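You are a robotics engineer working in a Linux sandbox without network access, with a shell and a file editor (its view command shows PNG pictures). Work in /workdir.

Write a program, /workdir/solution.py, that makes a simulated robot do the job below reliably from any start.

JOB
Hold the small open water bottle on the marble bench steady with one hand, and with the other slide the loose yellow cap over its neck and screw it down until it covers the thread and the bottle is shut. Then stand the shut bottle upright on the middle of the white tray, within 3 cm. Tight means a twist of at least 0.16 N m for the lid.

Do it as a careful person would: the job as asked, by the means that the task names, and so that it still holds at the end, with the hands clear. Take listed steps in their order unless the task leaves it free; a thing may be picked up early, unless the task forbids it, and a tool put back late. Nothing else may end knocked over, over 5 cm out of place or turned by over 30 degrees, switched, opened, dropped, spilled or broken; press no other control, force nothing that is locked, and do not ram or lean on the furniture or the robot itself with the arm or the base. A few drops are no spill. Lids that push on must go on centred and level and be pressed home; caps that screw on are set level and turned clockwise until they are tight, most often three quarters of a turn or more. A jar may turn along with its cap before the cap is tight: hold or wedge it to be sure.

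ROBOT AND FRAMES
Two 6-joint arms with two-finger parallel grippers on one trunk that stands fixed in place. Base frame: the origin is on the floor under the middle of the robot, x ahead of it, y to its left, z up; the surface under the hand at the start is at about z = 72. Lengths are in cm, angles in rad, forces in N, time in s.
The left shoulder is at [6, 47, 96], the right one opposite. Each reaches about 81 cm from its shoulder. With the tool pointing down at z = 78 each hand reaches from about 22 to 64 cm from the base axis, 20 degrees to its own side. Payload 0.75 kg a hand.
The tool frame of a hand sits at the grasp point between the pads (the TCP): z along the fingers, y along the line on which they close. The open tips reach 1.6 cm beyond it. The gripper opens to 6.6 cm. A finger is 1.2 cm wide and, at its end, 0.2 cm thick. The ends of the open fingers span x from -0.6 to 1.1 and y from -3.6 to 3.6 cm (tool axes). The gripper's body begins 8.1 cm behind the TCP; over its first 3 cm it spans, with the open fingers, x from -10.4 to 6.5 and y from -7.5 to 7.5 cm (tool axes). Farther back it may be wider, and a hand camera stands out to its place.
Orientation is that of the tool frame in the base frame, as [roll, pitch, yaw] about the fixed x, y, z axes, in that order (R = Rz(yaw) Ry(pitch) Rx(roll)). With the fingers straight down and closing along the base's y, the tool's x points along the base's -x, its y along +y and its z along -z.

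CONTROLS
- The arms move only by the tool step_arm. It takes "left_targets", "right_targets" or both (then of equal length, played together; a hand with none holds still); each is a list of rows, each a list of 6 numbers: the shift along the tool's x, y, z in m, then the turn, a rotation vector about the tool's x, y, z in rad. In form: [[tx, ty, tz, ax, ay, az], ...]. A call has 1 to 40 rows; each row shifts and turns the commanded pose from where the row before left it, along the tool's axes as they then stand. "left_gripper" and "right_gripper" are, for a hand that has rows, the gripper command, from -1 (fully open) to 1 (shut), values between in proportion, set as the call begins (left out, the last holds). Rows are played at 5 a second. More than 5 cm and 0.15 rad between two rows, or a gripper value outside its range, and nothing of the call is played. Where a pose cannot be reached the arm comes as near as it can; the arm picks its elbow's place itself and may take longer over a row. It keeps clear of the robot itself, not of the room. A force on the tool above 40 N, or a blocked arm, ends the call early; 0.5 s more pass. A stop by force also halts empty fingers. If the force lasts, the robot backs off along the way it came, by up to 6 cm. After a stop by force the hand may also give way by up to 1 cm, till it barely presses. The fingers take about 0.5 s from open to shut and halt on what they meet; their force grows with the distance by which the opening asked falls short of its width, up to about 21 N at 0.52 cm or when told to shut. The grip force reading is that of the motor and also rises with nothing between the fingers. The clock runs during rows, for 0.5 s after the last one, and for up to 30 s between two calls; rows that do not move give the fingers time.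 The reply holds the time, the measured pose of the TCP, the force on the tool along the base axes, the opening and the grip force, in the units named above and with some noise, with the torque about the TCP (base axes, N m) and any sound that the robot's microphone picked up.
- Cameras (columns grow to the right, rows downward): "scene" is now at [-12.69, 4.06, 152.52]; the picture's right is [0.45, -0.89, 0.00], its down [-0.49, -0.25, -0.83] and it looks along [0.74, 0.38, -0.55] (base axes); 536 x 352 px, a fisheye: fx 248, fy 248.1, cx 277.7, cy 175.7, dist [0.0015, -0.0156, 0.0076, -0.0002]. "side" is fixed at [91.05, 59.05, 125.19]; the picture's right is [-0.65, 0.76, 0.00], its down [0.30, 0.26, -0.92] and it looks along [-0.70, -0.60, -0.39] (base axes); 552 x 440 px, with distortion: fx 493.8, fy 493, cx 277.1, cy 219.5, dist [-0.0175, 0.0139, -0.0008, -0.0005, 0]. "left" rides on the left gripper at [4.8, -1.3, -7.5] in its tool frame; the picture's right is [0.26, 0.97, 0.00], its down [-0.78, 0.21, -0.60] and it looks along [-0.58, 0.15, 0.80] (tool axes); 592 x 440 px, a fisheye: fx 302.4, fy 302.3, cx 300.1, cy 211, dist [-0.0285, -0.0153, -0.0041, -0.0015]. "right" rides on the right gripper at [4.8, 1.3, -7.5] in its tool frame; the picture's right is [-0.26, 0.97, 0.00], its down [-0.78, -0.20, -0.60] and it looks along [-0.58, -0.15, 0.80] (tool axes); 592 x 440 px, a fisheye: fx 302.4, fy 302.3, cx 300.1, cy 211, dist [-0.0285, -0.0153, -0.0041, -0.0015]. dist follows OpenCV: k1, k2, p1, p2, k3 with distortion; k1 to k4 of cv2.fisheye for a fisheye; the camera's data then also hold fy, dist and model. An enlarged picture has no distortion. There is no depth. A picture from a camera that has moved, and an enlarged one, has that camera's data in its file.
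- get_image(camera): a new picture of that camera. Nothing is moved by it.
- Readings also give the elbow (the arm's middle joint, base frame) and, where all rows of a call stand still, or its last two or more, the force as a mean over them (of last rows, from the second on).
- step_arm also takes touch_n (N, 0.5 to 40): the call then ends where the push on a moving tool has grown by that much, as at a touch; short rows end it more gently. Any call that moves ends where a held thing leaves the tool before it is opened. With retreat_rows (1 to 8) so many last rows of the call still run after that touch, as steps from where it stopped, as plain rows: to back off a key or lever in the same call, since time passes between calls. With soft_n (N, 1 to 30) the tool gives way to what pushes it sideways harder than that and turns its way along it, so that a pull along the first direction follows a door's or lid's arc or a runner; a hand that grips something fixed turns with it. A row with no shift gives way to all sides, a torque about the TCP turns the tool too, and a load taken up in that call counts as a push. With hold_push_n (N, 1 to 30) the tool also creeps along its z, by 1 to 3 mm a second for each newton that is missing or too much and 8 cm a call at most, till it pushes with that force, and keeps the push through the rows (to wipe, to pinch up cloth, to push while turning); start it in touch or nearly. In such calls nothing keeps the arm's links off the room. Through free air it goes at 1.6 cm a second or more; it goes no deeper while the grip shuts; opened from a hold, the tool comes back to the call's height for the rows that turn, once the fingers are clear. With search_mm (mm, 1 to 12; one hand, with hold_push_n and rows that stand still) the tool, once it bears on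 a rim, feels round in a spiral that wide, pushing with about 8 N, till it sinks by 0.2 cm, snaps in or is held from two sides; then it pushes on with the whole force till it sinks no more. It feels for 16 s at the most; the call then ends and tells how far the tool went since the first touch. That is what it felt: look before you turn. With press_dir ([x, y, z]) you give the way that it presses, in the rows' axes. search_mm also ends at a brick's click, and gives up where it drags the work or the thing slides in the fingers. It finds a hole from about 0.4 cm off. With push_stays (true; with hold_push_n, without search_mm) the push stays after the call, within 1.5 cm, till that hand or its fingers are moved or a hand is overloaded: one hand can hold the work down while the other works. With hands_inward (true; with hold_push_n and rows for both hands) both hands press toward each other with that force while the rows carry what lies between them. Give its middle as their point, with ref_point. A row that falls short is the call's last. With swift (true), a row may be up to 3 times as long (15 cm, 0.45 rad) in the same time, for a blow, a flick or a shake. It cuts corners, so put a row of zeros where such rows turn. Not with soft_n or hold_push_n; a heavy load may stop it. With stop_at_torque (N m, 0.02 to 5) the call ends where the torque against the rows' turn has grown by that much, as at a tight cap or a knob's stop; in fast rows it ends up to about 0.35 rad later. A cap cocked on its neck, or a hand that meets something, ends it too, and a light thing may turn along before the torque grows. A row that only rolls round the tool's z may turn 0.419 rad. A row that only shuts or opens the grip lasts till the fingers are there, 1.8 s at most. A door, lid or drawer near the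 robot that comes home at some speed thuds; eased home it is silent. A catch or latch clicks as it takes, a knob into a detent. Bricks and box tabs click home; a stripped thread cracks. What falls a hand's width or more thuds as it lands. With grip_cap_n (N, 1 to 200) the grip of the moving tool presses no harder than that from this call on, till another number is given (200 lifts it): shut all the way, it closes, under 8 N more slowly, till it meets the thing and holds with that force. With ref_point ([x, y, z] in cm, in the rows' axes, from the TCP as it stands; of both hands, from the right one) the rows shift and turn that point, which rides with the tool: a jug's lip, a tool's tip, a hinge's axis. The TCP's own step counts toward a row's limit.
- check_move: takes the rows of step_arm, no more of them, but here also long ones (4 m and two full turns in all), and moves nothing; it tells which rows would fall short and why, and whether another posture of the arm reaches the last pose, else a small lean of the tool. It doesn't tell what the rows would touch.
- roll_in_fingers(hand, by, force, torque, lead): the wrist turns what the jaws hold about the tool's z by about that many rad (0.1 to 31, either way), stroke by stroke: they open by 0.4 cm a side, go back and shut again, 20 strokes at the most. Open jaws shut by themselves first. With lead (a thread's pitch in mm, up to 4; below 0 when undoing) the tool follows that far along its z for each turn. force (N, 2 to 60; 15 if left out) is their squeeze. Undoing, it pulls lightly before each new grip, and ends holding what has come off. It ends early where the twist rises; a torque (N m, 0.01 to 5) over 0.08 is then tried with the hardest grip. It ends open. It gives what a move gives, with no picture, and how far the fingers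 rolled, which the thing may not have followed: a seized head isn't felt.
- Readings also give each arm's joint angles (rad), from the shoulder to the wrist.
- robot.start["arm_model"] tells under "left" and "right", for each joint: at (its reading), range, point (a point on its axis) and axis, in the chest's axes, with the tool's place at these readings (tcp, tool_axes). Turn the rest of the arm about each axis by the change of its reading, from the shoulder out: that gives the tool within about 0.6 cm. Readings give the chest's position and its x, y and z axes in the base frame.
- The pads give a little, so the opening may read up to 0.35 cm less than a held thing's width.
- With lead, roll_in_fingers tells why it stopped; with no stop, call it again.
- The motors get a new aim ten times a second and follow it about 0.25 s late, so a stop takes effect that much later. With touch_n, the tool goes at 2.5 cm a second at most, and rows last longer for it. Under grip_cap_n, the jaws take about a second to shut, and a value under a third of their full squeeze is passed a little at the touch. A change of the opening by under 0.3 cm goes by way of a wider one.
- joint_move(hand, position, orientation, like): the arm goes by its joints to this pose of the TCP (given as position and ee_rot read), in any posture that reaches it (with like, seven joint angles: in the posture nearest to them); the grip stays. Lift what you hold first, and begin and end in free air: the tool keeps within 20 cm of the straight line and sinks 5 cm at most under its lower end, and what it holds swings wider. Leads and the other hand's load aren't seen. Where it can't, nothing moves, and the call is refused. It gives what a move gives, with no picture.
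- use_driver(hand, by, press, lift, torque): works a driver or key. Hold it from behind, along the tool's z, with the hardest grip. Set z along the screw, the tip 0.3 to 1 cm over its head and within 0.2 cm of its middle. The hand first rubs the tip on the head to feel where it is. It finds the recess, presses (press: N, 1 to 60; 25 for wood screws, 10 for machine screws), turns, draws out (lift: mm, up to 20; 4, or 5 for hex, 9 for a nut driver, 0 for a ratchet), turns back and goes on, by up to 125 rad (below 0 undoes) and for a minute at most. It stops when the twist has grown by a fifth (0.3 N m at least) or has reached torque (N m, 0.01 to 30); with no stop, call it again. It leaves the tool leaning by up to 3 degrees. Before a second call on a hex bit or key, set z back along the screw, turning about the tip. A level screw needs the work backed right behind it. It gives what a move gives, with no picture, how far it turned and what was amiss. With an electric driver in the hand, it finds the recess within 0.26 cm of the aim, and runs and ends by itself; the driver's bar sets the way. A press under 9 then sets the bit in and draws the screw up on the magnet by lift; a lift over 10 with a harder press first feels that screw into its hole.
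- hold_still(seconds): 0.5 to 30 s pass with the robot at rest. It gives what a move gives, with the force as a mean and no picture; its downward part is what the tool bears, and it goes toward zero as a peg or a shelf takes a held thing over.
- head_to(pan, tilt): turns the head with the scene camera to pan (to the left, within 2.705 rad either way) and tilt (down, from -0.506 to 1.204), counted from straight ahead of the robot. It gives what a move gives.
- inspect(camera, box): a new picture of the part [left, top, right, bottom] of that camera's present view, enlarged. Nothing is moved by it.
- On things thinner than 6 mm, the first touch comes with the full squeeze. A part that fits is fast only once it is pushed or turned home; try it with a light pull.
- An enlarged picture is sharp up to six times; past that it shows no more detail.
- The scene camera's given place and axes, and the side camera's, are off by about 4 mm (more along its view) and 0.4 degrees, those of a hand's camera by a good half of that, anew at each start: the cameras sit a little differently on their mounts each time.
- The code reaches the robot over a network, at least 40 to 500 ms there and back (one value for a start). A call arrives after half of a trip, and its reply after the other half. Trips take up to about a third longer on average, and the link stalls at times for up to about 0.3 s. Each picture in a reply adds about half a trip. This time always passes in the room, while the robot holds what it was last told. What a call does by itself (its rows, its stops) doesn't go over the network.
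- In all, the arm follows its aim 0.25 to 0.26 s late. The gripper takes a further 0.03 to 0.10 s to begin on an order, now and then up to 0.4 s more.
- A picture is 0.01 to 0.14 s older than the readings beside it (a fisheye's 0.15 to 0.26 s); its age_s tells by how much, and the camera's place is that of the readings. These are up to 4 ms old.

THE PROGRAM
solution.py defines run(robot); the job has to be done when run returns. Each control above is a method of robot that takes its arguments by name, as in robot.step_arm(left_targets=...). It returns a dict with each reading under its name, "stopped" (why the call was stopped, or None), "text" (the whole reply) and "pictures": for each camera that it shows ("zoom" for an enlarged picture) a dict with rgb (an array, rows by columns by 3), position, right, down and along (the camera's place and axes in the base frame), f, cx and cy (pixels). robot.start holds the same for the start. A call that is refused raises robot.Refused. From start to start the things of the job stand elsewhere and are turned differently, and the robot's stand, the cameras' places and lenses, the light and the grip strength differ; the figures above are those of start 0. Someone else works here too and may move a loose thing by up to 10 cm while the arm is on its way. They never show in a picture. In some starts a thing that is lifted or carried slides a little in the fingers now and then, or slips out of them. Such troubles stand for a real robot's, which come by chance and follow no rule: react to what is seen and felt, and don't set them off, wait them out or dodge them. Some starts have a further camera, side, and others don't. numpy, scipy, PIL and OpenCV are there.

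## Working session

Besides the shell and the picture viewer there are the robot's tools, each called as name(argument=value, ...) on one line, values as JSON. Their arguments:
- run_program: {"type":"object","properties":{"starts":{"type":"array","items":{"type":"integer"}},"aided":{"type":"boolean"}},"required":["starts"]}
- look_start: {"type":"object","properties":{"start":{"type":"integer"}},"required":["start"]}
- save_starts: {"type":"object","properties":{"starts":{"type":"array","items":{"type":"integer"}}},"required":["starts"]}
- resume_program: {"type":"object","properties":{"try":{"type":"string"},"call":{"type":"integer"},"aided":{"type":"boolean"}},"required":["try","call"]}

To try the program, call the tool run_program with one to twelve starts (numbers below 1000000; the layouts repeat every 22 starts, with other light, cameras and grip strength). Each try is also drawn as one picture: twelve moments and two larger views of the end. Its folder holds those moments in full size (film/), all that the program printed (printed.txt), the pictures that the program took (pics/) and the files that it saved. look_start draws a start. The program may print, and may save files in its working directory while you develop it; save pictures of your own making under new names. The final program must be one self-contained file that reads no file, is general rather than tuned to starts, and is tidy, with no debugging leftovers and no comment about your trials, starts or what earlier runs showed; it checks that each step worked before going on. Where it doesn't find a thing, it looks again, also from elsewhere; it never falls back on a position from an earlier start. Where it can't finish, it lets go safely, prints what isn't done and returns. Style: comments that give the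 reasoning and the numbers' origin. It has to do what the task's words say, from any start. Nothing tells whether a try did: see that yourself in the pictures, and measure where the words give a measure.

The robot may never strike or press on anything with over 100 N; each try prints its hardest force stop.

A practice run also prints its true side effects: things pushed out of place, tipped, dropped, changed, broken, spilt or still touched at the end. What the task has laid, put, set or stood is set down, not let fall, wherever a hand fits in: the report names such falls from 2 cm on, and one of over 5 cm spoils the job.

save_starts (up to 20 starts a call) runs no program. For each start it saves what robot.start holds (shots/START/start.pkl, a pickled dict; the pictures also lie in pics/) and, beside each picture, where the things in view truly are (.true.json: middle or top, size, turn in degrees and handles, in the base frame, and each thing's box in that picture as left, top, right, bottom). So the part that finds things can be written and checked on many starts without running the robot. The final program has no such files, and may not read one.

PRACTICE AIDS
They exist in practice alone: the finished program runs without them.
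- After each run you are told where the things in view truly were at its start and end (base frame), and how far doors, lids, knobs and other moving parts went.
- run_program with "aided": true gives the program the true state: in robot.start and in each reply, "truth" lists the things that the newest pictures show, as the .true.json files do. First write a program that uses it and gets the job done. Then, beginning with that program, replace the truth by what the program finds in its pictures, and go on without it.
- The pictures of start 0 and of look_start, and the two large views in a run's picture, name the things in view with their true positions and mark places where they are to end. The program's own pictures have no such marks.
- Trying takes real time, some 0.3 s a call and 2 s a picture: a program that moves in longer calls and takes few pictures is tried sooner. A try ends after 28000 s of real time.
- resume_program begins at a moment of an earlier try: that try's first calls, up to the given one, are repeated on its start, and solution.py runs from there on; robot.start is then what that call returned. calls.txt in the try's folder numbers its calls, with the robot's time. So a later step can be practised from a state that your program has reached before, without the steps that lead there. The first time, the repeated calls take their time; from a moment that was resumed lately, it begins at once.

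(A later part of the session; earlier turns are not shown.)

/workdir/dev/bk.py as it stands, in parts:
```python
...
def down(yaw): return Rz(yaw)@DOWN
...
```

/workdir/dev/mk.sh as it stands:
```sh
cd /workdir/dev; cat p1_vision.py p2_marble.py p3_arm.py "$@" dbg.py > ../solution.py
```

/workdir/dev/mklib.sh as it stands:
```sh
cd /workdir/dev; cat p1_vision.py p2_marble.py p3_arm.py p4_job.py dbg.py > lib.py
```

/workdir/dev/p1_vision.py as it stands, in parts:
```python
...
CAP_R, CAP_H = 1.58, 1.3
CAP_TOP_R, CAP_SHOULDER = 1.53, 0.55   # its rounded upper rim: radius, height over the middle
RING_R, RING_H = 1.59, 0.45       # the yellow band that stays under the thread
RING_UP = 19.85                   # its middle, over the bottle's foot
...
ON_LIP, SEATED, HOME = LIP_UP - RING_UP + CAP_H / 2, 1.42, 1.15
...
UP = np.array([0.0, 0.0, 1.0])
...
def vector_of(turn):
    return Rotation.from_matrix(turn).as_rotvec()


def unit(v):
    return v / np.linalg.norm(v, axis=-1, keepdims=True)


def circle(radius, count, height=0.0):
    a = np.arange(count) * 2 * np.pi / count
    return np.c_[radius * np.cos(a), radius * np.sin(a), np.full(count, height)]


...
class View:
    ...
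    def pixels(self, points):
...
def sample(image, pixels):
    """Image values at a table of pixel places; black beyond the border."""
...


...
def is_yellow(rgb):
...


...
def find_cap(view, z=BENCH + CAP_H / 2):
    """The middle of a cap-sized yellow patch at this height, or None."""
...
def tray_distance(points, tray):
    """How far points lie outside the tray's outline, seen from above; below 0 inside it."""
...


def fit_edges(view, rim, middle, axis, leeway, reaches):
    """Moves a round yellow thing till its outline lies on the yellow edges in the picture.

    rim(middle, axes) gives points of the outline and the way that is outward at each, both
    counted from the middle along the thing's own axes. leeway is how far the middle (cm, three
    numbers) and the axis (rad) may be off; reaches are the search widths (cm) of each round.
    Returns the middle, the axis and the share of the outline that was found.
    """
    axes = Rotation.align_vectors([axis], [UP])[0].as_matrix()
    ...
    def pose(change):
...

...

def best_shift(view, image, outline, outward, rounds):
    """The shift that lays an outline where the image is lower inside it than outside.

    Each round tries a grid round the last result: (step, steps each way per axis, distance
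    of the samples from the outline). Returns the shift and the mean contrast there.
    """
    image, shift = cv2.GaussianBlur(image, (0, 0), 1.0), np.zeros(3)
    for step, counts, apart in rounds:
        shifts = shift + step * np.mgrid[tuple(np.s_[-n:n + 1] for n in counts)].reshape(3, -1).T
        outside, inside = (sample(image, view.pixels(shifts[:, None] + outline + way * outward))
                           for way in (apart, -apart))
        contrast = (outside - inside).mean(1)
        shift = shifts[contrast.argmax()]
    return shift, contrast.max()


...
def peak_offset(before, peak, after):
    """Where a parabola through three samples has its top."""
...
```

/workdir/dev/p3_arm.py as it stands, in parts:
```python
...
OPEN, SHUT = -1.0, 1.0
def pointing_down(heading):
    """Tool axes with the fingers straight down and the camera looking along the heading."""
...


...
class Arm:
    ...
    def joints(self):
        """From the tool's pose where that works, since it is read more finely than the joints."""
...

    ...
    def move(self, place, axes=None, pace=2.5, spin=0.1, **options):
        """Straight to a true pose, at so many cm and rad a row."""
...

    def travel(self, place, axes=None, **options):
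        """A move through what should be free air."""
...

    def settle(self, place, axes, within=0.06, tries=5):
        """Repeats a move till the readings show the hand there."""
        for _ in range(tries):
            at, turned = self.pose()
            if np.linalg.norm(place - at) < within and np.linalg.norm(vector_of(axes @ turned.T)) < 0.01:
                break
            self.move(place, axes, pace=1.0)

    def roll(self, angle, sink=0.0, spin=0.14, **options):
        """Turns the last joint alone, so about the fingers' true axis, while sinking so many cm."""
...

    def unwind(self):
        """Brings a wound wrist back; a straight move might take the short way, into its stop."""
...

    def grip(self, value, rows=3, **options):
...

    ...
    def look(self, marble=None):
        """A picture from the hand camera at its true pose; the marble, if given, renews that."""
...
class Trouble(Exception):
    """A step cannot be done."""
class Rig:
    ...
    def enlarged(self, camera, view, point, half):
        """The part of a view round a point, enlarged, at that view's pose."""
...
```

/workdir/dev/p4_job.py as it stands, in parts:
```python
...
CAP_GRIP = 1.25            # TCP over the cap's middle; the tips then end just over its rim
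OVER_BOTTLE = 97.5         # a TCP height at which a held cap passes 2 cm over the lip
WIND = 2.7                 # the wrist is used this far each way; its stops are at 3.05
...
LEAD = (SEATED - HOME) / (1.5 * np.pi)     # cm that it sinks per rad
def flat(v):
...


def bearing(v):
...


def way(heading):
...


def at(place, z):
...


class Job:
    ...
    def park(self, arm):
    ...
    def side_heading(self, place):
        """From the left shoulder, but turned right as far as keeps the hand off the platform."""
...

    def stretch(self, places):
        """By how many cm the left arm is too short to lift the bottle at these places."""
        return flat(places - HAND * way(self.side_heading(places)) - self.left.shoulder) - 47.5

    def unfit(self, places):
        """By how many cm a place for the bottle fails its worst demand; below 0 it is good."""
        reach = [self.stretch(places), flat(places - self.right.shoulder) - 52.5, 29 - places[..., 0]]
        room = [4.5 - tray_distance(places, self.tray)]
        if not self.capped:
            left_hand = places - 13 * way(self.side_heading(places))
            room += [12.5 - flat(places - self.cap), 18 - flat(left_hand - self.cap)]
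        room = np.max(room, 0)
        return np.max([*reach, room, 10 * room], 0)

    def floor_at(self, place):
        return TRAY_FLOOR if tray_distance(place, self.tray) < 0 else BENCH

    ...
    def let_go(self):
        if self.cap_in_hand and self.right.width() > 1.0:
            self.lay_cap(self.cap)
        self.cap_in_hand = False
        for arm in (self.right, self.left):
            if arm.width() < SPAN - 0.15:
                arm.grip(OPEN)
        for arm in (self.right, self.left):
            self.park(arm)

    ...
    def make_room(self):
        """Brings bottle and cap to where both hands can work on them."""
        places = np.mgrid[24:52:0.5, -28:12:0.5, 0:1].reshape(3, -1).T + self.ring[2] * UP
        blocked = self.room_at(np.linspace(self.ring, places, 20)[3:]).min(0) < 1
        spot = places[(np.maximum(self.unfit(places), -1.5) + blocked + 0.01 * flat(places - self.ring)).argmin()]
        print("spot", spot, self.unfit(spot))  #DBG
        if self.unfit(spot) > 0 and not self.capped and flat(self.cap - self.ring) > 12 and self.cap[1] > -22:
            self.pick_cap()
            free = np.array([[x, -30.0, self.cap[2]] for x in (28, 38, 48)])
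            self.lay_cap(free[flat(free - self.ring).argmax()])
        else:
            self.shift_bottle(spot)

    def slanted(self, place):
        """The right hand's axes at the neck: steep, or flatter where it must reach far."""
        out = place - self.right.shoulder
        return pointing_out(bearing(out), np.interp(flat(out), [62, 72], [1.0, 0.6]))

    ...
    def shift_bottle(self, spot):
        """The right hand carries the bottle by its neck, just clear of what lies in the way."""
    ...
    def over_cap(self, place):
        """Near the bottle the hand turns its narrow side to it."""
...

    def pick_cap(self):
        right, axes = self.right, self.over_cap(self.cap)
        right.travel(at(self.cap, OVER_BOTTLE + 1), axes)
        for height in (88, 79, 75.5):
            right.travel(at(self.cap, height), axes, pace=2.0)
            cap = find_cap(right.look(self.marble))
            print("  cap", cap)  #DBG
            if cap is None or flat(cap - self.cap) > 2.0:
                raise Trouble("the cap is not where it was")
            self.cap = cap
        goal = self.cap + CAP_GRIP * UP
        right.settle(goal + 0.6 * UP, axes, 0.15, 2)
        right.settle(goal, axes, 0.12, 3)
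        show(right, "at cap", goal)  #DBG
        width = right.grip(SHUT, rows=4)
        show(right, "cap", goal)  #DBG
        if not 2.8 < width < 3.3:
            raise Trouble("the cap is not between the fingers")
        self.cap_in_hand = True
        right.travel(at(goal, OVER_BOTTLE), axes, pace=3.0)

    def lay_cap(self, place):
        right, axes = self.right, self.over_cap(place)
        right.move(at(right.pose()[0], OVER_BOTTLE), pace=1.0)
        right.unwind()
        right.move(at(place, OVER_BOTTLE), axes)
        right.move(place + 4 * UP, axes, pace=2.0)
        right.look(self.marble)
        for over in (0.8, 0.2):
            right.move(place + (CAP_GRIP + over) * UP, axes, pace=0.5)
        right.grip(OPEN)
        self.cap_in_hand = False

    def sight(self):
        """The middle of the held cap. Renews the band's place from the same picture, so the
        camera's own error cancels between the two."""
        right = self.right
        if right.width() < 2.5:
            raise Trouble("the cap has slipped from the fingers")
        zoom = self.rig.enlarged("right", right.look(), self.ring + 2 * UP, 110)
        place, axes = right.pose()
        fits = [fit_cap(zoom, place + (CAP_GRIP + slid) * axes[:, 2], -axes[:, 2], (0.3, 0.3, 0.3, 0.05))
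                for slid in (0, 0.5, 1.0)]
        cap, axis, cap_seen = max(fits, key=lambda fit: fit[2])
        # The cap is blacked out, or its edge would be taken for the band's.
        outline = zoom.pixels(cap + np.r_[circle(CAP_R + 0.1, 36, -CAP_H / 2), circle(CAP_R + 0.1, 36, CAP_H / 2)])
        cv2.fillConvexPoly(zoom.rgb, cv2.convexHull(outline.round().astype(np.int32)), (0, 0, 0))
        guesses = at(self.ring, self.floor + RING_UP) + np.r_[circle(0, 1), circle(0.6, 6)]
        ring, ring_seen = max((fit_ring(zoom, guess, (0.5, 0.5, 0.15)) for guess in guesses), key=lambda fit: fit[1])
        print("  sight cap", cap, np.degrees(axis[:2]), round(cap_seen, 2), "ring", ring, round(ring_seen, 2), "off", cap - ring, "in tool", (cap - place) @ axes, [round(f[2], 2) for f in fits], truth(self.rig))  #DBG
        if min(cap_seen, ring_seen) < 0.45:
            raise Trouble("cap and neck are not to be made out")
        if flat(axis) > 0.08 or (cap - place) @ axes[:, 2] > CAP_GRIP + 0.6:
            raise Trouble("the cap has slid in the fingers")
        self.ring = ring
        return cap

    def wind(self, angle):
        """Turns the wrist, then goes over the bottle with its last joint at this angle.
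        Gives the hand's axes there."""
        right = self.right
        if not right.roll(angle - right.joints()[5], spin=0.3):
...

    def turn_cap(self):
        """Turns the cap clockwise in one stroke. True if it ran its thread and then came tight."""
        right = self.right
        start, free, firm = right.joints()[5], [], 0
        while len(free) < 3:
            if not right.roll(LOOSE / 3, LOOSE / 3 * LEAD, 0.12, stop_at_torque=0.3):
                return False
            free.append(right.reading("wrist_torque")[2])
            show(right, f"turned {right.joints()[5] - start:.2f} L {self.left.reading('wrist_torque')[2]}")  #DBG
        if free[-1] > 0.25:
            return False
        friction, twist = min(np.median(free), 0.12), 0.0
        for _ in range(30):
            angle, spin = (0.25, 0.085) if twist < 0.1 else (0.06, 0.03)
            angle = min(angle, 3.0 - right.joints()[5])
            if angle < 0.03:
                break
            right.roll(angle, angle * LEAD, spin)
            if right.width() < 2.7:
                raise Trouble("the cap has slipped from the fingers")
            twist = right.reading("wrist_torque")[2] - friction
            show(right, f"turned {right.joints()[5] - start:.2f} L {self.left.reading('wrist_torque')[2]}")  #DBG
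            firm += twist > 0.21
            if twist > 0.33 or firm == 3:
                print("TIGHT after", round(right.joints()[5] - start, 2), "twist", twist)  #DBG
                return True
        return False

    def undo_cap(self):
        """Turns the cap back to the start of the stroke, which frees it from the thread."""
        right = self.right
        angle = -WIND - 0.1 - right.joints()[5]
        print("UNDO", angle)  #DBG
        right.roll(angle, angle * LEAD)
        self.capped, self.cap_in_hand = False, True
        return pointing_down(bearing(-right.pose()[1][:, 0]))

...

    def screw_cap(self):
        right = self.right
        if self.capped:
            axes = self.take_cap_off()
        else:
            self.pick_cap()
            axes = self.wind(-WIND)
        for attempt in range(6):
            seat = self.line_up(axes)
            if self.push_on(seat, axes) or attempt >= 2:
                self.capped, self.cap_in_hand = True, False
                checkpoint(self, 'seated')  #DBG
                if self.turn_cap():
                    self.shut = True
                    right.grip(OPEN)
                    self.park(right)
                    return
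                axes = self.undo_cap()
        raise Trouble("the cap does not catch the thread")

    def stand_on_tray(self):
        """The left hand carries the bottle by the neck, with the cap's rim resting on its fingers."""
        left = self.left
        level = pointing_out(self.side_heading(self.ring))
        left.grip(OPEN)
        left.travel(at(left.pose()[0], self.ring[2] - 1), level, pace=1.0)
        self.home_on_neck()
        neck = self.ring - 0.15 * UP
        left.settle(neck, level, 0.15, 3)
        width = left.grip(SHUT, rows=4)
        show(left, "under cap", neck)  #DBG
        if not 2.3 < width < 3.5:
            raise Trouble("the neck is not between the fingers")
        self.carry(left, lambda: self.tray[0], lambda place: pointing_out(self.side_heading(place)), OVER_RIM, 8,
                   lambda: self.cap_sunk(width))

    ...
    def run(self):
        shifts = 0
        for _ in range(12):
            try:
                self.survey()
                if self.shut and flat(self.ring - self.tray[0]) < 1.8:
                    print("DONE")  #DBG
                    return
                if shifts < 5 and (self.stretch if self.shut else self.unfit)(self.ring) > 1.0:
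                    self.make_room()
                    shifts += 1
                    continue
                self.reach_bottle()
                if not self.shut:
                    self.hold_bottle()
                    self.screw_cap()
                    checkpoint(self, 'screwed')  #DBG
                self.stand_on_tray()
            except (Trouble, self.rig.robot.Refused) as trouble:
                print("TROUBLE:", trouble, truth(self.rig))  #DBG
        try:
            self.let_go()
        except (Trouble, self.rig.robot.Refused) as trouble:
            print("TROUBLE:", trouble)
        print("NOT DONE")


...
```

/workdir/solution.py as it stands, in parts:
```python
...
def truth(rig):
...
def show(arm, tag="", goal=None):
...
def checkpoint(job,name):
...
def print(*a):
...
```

```bash
cd /workdir/dev; cp p4_job.py p4_v3.py; python3 - <<'EOF'
s=open('p4_job.py').read()

a=s.index('    def lay_cap(self, place):'); b=s.index('    def turn_cap(self):')
s=s[:a]+'''    def lay_cap(self, place):
        """Carries the cap level from where the hand is to over the place, and sets it down."""
        right = self.right
        axes = right.pose()[1]
        right.move(at(place, right.pose()[0][2]), axes, pace=1.5)
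        right.move(place + (CAP_GRIP + 1.0) * UP, axes, pace=2.0)
        right.bear_down(place, axes)
        right.grip(OPEN)
        self.cap_in_hand = False

    def sight(self, marble=None):
        """The middle of the held cap. Renews the band's place from the same picture, so the
        camera's own error cancels between the two."""
        right = self.right
        if right.width() < 2.5:
            raise Trouble("the cap has slipped from the fingers")
        zoom = self.rig.enlarged("right", right.look(marble), self.ring + 2 * UP, 110)
        place, axes = right.pose()
        fits = [fit_cap(zoom, place + (CAP_GRIP + slid) * axes[:, 2], (0.3, 0.3, 0.3)) for slid in (0, 0.6)]
        cap, cap_seen = max(fits, key=lambda fit: fit[1])
        # The cap is blacked out, or its edge would be taken for the band's.
        outline = zoom.pixels(cap + np.r_[circle(CAP_R + 0.1, 36, -CAP_H / 2), circle(CAP_R + 0.1, 36, CAP_H / 2)])
        cv2.fillConvexPoly(zoom.rgb, cv2.convexHull(outline.round().astype(np.int32)), (0, 0, 0))
        guesses = at(self.ring, self.floor + RING_UP) + np.r_[circle(0, 1), circle(0.6, 4)]
        ring, ring_seen = max((fit_ring(zoom, guess, (0.5, 0.5, 0.15)) for guess in guesses), key=lambda fit: fit[1])
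        print("  sight cap", cap, round(cap_seen, 2), "ring", ring, round(ring_seen, 2), "off", cap - ring, "in tool", (cap - place) @ axes, truth(self.rig))  #DBG
        if min(cap_seen, ring_seen) < 0.35:
            raise Trouble("cap and neck are not to be made out")
        self.ring = ring
        return cap

    def line_up(self, axes):
        """Brings the cap just over the lip. Gives the TCP's place with the cap on the neck."""
        right = self.right
        right.travel(at(self.ring, OVER_BOTTLE) - 0.3 * axes[:, 0], axes)
        for step in range(6):
            cap = self.sight(None if step else self.marble)
            miss = self.ring + ON_LIP * UP - cap
            if step == 5 or miss[2] > 0.3 or (flat(miss) < 0.1 and miss[2] > -0.65):
                return right.pose()[0] + miss - (ON_LIP - SEATED) * UP
            right.move(right.pose()[0] + miss + (0.35 if step else 0.7) * UP, axes, pace=0.5)
            show(right, "align")  #DBG

    def set_cap_on(self):
        """Slides the held cap over the neck, and lets go of it there."""
        right = self.right
        axes = pointing_down(bearing(-right.pose()[1][:, 0]))
        for _ in range(3):
            right.settle(at(right.pose()[0], OVER_BOTTLE), axes, 1.0, 2, pace=3.0)
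            seat = self.line_up(axes)
            right.move(seat - 0.15 * UP, axes, pace=0.25)
            show(right, "seat", seat)  #DBG
            right.bear_down(seat, axes)
            show(right, "borne", seat)  #DBG
            if right.pose()[0][2] < seat[2] + 0.4:
                break
        self.capped, self.cap_in_hand = True, False

    def grip_on_neck(self, angle):
        """Grips the cap where it sits on the neck, with the last joint at this angle."""
        right = self.right
        right.grip(OPEN)
        right.roll(angle - right.joints()[5], spin=0.3)
        right.look(self.marble)
        axes = pointing_down(bearing(-right.pose()[1][:, 0]))
        for _ in range(2):
            cap = find_cap(right.look(), self.floor + RING_UP + SEATED)
            if cap is None or flat(cap - self.ring) > 1.5:
                raise Trouble("the cap is not on the neck")
            right.settle(cap + CAP_GRIP * UP, axes, 0.12, 3)
        width = right.grip(SHUT, rows=4)
        show(right, "regrip", cap + CAP_GRIP * UP)  #DBG
        if not 2.7 < width < 3.4:
            raise Trouble("the cap is not between the fingers")

'''+s[b:]

a=s.index('    def undo_cap(self):'); b=s.index('    def stand_on_tray(self):')
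s=s[:a]+'''    def screw_cap(self):
        right = self.right
        if self.capped:
            right.travel(at(self.ring, OVER_BOTTLE), pointing_down(0))
        else:
            self.pick_cap()
        for _ in range(3):
            if self.cap_in_hand:
                self.set_cap_on()
            checkpoint(self, 'seated')  #DBG
            self.grip_on_neck(-WIND)
            right.bear_down(*right.pose())
            show(right, "borne")  #DBG
            if self.turn_cap():
                self.shut = True
                right.grip(OPEN)
                self.park(right)
                return
            # It jammed or did not catch: a full stroke back frees it, to be set on anew.
            print("UNDO")  #DBG
            self.grip_on_neck(WIND)
            for _ in range(2):
                right.roll(-WIND, -WIND * LEAD)
            self.capped, self.cap_in_hand = False, True
        raise Trouble("the cap does not catch the thread")

'''+s[b:]

s=s.replace('''        right.travel(at(goal, OVER_BOTTLE), axes, pace=3.0)
''','')
s=s.replace('''        if self.cap_in_hand and self.right.width() > 1.0:
            self.lay_cap(self.cap)
''','''        if self.cap_in_hand and self.right.width() > 1.0:
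            self.right.settle(at(self.right.pose()[0], OVER_BOTTLE), self.right.pose()[1], 1.0, 2)
            self.right.unwind()
            self.right.move(at(self.cap, OVER_BOTTLE), self.over_cap(self.cap))
            self.lay_cap(self.cap)
''')

a=s.index('    def unfit(self, places):'); b=s.index('    def floor_at(self, place):')
s=s[:a]+'''    def unfit(self, places):
        """By how many cm a place for the bottle fails its worst demand; below 0 it is good."""
        lacks = [self.stretch(places), flat(places - self.right.shoulder) - 53.5, 28 - places[..., 0],
                 4.3 - tray_distance(places, self.tray)]
        if not self.capped:
            left_hand = places - 13 * way(self.side_heading(places))
            lacks += [12.3 - flat(places - self.cap), 17.8 - flat(left_hand - self.cap)]
        return np.max(lacks, 0)

'''+s[b:]
s=s.replace("- self.left.shoulder) - 47.5","- self.left.shoulder) - 48.5")
s=s.replace("(self.stretch if self.shut else self.unfit)(self.ring) > 1.0","(self.stretch if self.shut else self.unfit)(self.ring) > 0")
a=s.index('        spot = places[(np.maximum'); b=s.index('    def slanted(self, place):')
s=s[:a]+'''        spot = places[(np.maximum(self.unfit(places), -1.8) + blocked + 0.01 * flat(places - self.ring)).argmin()]
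        print("spot", spot, self.unfit(spot))  #DBG
        if self.unfit(spot) > -0.7 and not self.capped and flat(self.cap - self.ring) > 12 and self.cap[1] > -22:
            self.pick_cap()
            self.right.travel(self.right.pose()[0] + 1.5 * UP, pace=1.0)
            free = np.array([[x, -30.0, self.cap[2]] for x in (30, 38, 46)])
            self.lay_cap(free[flat(free - self.ring).argmax()])
        else:
            self.shift_bottle(spot)

'''+s[b:]
open('p4_job.py','w').write(s)

s=open('p3_arm.py').read()
s=s.replace('''    def settle(self, place, axes, within=0.06, tries=5):''','''    def settle(self, place, axes, within, tries, pace=1.0):''')
s=s.replace('''            self.move(place, axes, pace=1.0)
''','''            self.move(place, axes, pace=pace)

    def bear_down(self, place, axes):
        """Lowers the hand over the place in small steps, till what it holds stops it."""
        for _ in range(8):
            height = self.pose()[0][2]
            self.move(np.r_[place[:2], height - 0.35], axes, pace=0.2)
            if height - self.pose()[0][2] < 0.12:
                break
''')
s=s.replace("if np.linalg.norm(place - at) < within and np.linalg.norm(vector_of(axes @ turned.T)) < 0.01:","if np.linalg.norm(place - at) < within and np.linalg.norm(vector_of(axes @ turned.T)) < max(0.01, within / 20):")
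open('p3_arm.py','w').write(s)

s=open('p1_vision.py').read()
a=s.index('def fit_edges('); b=s.index('def best_shift(')
s=s[:a]+'''def fit_edges(view, rim, middle, leeway, reaches):
    """Moves an upright, round, yellow thing till its outline lies on the yellow edges.

    rim(back) gives points of the outline, counted from the middle, and the way that is outward
    at each; back points from the thing toward the camera. leeway is how far the middle may be
    off along x, y and z; reaches are the search widths of each round, all in cm.
    Returns the middle and the share of the outline that was found.
    """
    yellowness = view.rgb[..., 0] * 0.55 - view.rgb[..., 2]      # zero on marble
    yellowness = cv2.GaussianBlur(np.maximum(yellowness, 0), (0, 0), 1.0)
    change = np.zeros(3)
    for reach in reaches:
        points, outward = rim(unit((view.place - middle - change) * [1, 1, 0]))
        points = points + middle
        start = view.pixels(points + change)
        per_cm = view.focal[0] / np.linalg.norm(middle + change - view.place)
        normal = unit(view.pixels(points + change + 0.01 * outward) - start)
        steps = np.arange(-reach * per_cm, reach * per_cm + 0.1, 0.5)
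        lines = start[:, None] + steps[:, None] * normal[:, None]
        profile = sample(yellowness, lines)
        fall = (profile[:, :-4] - profile[:, 4:]) * is_yellow(sample(view.rgb, lines[:, 2:-2] - 2.5 * normal[:, None]))
        best = np.clip(fall.argmax(1), 1, fall.shape[1] - 2)
        rows = np.arange(len(best))
        found = fall[rows, best] > 3
        if found.sum() < 10:
            return middle, 0.0
        edge = steps[best + 2] + 0.5 * np.clip(peak_offset(*(fall[rows, best + k] for k in (-1, 0, 1))), -1, 1)

        def misses(change):
            return (((view.pixels(points + change) - start) * normal).sum(1) - edge)[found] / per_cm

        # Edges scatter by about 0.02 cm; neighbours share their errors, hence the loose 0.1.
        def costs(change):
            soft = max(0.02, reach / 6)
            miss = misses(change)
            return np.r_[np.sign(miss) * soft * np.sqrt(np.log1p((miss / soft) ** 2)) / 0.1, change / leeway]

        change = least_squares(costs, change).x
    return middle + change, (np.abs(misses(change)) < 0.05).sum() / len(points)


def fit_cap(view, middle, leeway, reaches=(0.5, 0.25, 0.12)):
    """The cap seen from above: its lower rim bounds it in front, its upper rim behind."""
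    def rim(back):
        outward = circle(1, 72)
        outward = outward[np.abs(outward @ back) > 0.2]
        return np.where((outward @ back)[:, None] > 0, CAP_R * outward - CAP_H / 2 * UP,
                        CAP_TOP_R * outward + CAP_SHOULDER * UP), outward
    return fit_edges(view, rim, middle, leeway, reaches)


def fit_ring(view, middle, leeway, reaches=(0.5, 0.25, 0.12)):
    """The band seen from above: the lower edge of the half that faces the camera."""
    def rim(back):
        outward = circle(1, 120)
        outward = outward[outward @ back > 0]
        return RING_R * outward - RING_H / 2 * UP, outward
    return fit_edges(view, rim, middle, leeway, reaches)


'''+s[b:]
open('p1_vision.py','w').write(s)
EOF
sh mk.sh p4_job.py; python3 -m pyflakes ../solution.py 2>/dev/null || python3 -c "import ast;ast.parse(open('/workdir/solution.py').read())"; grep -n "settle(" p4_job.py
```

```text
191:            self.right.settle(at(self.right.pose()[0], OVER_BOTTLE), self.right.pose()[1], 1.0, 2)
239:            right.settle(self.ring + NECK_GRIP * UP, self.slanted(self.ring), 0.25, 3)
296:        left.settle(self.ring - 2.5 * UP, level, 0.15, 3)
299:        left.settle(body + 4 * UP, level, 0.15, 2)
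324:        right.settle(goal + 0.6 * UP, axes, 0.15, 2)
325:        right.settle(goal, axes, 0.12, 3)
381:            right.settle(at(right.pose()[0], OVER_BOTTLE), axes, 1.0, 2, pace=3.0)
402:            right.settle(cap + CAP_GRIP * UP, axes, 0.12, 3)
470:        left.settle(neck, level, 0.15, 3)
```

run_program(starts=[36,37,41,44,48,49,50,51,52,53,54,55], aided=true)

```text
start 36: the program ran to its end; ended at 196 s after 153 calls; force stops 0; side effects: none; picture: runs/032_start36/film.png
truly, at the start (base frame, cm): still water bottle middle [51.1, -7.0, 82.6], turned 1.0 degrees; white tray middle [34.6, 16.5, 72.9], turned -46.0 degrees; lid middle [39.0, -15.0, 72.6], turned -90.0 degrees; flask lid middle [72.5, 4.1, 101.2], turned -87.0 degrees
truly, at the end (base frame, cm): still water bottle middle [35.5, 16.4, 83.0], turned 45.0 degrees; white tray middle [34.6, 16.5, 72.9], turned -46.0 degrees; lid middle [35.5, 16.4, 93.4], turned 33.0 degrees
TIGHT after 4.64 twist 0.33999999999999997
DONE

start 37: the program ran to its end; ended at 183 s after 138 calls; force stops 0; side effects: none; picture: runs/032_start37/film.png
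truly, at the start (base frame, cm): still water bottle middle [40.4, -8.8, 82.6], turned -38.0 degrees; white tray middle [42.2, 18.0, 72.9], turned -24.0 degrees; lid middle [39.0, -20.0, 72.6], turned -90.0 degrees; flask lid middle [72.5, -0.9, 101.2], turned -87.0 degrees; steel flask middle [72.6, -2.4, 86.6], turned -87.0 degrees
truly, at the end (base frame, cm): still water bottle middle [42.2, 17.3, 83.0], turned -15.0 degrees; white tray middle [42.2, 18.0, 72.9], turned -24.0 degrees; lid middle [42.2, 17.3, 93.4], turned 6.0 degrees
TIGHT after 4.94 twist 0.27999999999999997
DONE

start 41: the program ran to its end; ended at 191 s after 138 calls; force stops 0; side effects: none; picture: runs/032_start41/film.png
truly, at the start (base frame, cm): still water bottle middle [49.7, -10.1, 82.6], turned -68.0 degrees; white tray middle [35.5, 23.2, 72.9], turned 60.0 degrees; flask lid middle [72.5, -5.9, 101.2], turned -87.0 degrees; lid middle [39.0, -25.0, 72.6], turned -90.0 degrees
truly, at the end (base frame, cm): still water bottle middle [36.5, 24.5, 83.0], turned -76.0 degrees; white tray middle [35.5, 23.2, 72.9], turned 60.0 degrees; lid middle [36.5, 24.5, 93.4], turned -27.0 degrees
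TIGHT after 4.95 twist 0.31
DONE

start 44: the program ran to its end; ended at 368 s after 233 calls; force stops 0; side effects: none; picture: runs/032_start44/film.png
truly, at the start (base frame, cm): still water bottle middle [36.8, -11.2, 82.6], turned 81.0 degrees; white tray middle [41.6, 23.5, 72.9], turned 94.0 degrees; lid middle [39.0, -20.0, 72.6], turned -90.0 degrees; flask lid middle [72.5, -0.9, 101.2], turned -87.0 degrees
truly, at the end (base frame, cm): still water bottle middle [41.6, 22.8, 83.0], turned 122.0 degrees; white tray middle [41.6, 23.5, 72.9], turned 94.0 degrees; lid middle [41.6, 22.8, 93.4], turned 25.0 degrees
TIGHT after 4.95 twist 0.26
DONE

start 48: the program ran to its end; ended at 230 s after 179 calls; force stops 0; side effects: none; picture: runs/032_start48/film.png
truly, at the start (base frame, cm): still water bottle middle [39.9, -3.2, 82.6], turned 169.0 degrees; white tray middle [43.1, 24.1, 72.9], turned -140.0 degrees; lid middle [39.0, -20.0, 72.6], turned -90.0 degrees; flask lid middle [72.5, -0.9, 101.2], turned -87.0 degrees; steel flask middle [72.6, -2.5, 86.6], turned -87.0 degrees
truly, at the end (base frame, cm): still water bottle middle [42.3, 24.7, 83.0], turned -149.0 degrees; white tray middle [43.1, 24.1, 72.9], turned -140.0 degrees; lid middle [42.3, 24.7, 93.4], turned 27.0 degrees
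TIGHT after 4.96 twist 0.27999999999999997
DONE

start 49: the program ran to its end; ended at 145 s after 108 calls; force stops 0; side effects: none; picture: runs/032_start49/film.png
truly, at the start (base frame, cm): still water bottle middle [31.8, -5.5, 82.6], turned -34.0 degrees; white tray middle [40.3, 22.3, 72.9], turned 30.0 degrees; lid middle [39.0, -20.0, 72.6], turned -90.0 degrees; flask lid middle [72.5, -0.9, 101.2], turned -87.0 degrees; steel flask middle [72.6, -2.4, 86.6], turned -87.0 degrees
truly, at the end (base frame, cm): still water bottle middle [39.6, 22.8, 83.0], turned -10.0 degrees; white tray middle [40.3, 22.3, 72.9], turned 30.0 degrees; lid middle [39.6, 22.8, 93.4], turned 12.0 degrees
TIGHT after 4.95 twist 0.26
DONE

start 50: the program ran to its end; ended at 203 s after 144 calls; force stops 0; side effects: none; picture: runs/032_start50/film.png
truly, at the start (base frame, cm): still water bottle middle [41.7, -12.6, 82.6], turned 176.0 degrees; white tray middle [35.8, 11.0, 72.9], turned -120.0 degrees; lid middle [39.0, -25.0, 72.6], turned -90.0 degrees; flask lid middle [72.5, -5.9, 101.2], turned -87.0 degrees
truly, at the end (base frame, cm): still water bottle middle [36.2, 10.8, 83.0], turned -180.0 degrees; white tray middle [35.8, 11.0, 72.9], turned -120.0 degrees; lid middle [36.2, 10.8, 93.4], turned -1.0 degrees
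TIGHT after 4.8 twist 0.48000000000000004
DONE

start 51: the program ran to its end; ended at 142 s after 103 calls; force stops 0; side effects: none; picture: runs/032_start51/film.png
truly, at the start (base frame, cm): still water bottle middle [41.1, -9.4, 82.6], turned -122.0 degrees; white tray middle [44.9, 16.5, 72.9], turned -127.0 degrees; lid middle [39.0, -25.0, 72.6], turned -90.0 degrees; flask lid middle [72.5, -5.9, 101.2], turned -87.0 degrees
truly, at the end (base frame, cm): still water bottle middle [45.9, 16.6, 83.0], turned -102.0 degrees; white tray middle [44.9, 16.5, 72.9], turned -127.0 degrees; lid middle [45.9, 16.6, 93.4], turned 24.0 degrees
TIGHT after 4.7 twist 0.27999999999999997
DONE

start 52: the program ran to its end; ended at 197 s after 150 calls; force stops 0; side effects: none; picture: runs/032_start52/film.png
truly, at the start (base frame, cm): still water bottle middle [34.8, -19.0, 82.6], turned 133.0 degrees; white tray middle [40.3, 19.2, 72.9], turned -147.0 degrees; lid middle [44.0, -20.0, 72.6], turned -90.0 degrees
truly, at the end (base frame, cm): still water bottle middle [40.4, 19.0, 83.0], turned 173.0 degrees; white tray middle [40.3, 19.2, 72.9], turned -147.0 degrees; lid middle [40.4, 19.0, 93.4], turned 38.0 degrees
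truly, parts that move: top chest drawer slides from 0 (shut) to 343 (open) mm: 0 at the start, 0 to 0 on the way, 0 at the end; left low cupboard door turns from 0 (shut) to 108 (open) degrees: 0 at the start, 0 to 0 on the way, 0 at the end
SEARCH cap right 30 -25 [ 44.42 -19.81  72.65]
SEARCH cap right 30 -25 [ 44.18 -19.78  72.65]
TIGHT after 4.69 twist 0.24
DONE

start 53: the program ran to its end; ended at 133 s after 103 calls; force stops 0; side effects: none; picture: runs/032_start53/film.png
truly, at the start (base frame, cm): still water bottle middle [41.4, -7.4, 82.6], turned 119.0 degrees; white tray middle [39.8, 16.4, 72.9], turned 98.0 degrees; lid middle [39.0, -25.0, 72.6], turned -90.0 degrees; flask lid middle [72.5, -5.9, 101.2], turned -87.0 degrees; steel flask middle [72.6, -7.5, 86.6], turned -87.0 degrees
truly, at the end (base frame, cm): still water bottle middle [39.9, 16.3, 83.0], turned 129.0 degrees; white tray middle [39.8, 16.4, 72.9], turned 98.0 degrees; lid middle [39.9, 16.3, 93.4], turned 17.0 degrees
TIGHT after 4.63 twist 0.26
DONE

start 54: the program ran to its end; ended at 231 s after 174 calls; force stops 0; side effects: none; picture: runs/032_start54/film.png
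truly, at the start (base frame, cm): still water bottle middle [47.7, -4.2, 82.6], turned 54.0 degrees; white tray middle [40.5, 34.1, 72.9], turned 20.0 degrees; lid middle [39.0, -20.0, 72.6], turned -90.0 degrees; flask lid middle [72.5, -0.9, 101.2], turned -87.0 degrees
truly, at the end (base frame, cm): still water bottle middle [40.8, 34.8, 83.0], turned 66.0 degrees; white tray middle [40.5, 34.1, 72.9], turned 20.0 degrees; lid middle [40.8, 34.8, 93.4], turned -6.0 degrees
truly, parts that move: top chest drawer slides from 0 (shut) to 343 (open) mm: 0 at the start, 0 to 0 on the way, 0 at the end; left low cupboard door turns from 0 (shut) to 108 (open) degrees: 0 at the start, 0 to 0 on the way, 0 at the end
TROUBLE: the bottle has slipped from the fingers
TIGHT after 4.94 twist 0.24
DONE

start 55: the program ran to its end; ended at 185 s after 139 calls; force stops 0; side effects: none; picture: runs/032_start55/film.png
truly, at the start (base frame, cm): still water bottle middle [41.7, -10.2, 82.6], turned 142.0 degrees; white tray middle [47.3, 15.4, 72.9], turned 1.0 degrees; lid middle [44.0, -20.0, 72.6], turned -90.0 degrees
truly, at the end (base frame, cm): still water bottle middle [47.2, 15.1, 83.0], turned 170.0 degrees; white tray middle [47.3, 15.4, 72.9], turned 1.0 degrees; lid middle [47.2, 15.1, 93.4], turned 8.0 degrees
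truly, parts that move: top chest drawer slides from 0 (shut) to 343 (open) mm: 0 at the start, 0 to 0 on the way, 0 at the end; left low cupboard door turns from 0 (shut) to 108 (open) degrees: 0 at the start, 0 to 0 on the way, 0 at the end
TIGHT after 4.95 twist 0.23
DONE
```

```bash
cd /workdir; ls; ls dev; wc -l dev/p1_vision.py dev/p2_marble.py dev/p3_arm.py dev/p4_job.py dev/dbg.py; cat dev/mk.sh; cat show.sh
```

```text
dev
mont.py
pics
runs
shots
show.sh
solution.py
start0
tools_list.py
base.py
bk.py
cam.py
dbg.py
e1.py
e10.py
e11.py
e12.py
e13.py
e14.py
e2.py
e3.py
e4.py
e5.py
e6.py
e7.py
e8.py
e9.py
kin.py
ld.py
lib.py
mk.sh
mklib.sh
p1_vision.py
p2_marble.py
p3_arm.py
p4_job.py
p4_old.py
p4_v2.py
p4_v3.py
reg.py
res.py
t1.py
t10.py
t11.py
t2.py
t3.py
t4.py
t5.py
t6.py
t7.py
t8.py
t9.py
  305 dev/p1_vision.py
   81 dev/p2_marble.py
  230 dev/p3_arm.py
  523 dev/p4_job.py
   51 dev/dbg.py
 1190 total
cd /workdir/dev; cat p1_vision.py p2_marble.py p3_arm.py "$@" dbg.py > ../solution.py
# usage: show.sh run start
cat /workdir/runs/$1_start$2/log.txt | sed 's/still /B/; s/ yaw / /g; s/ tilt / t/g; s/ p \[[^]]*\]\( z[^]]*\] err\)/\1/; s/  */ /g; s/\[ /[/g; s/ \]/]/g; s/ z \[[^]]*\]//' | cut -c1-230
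```

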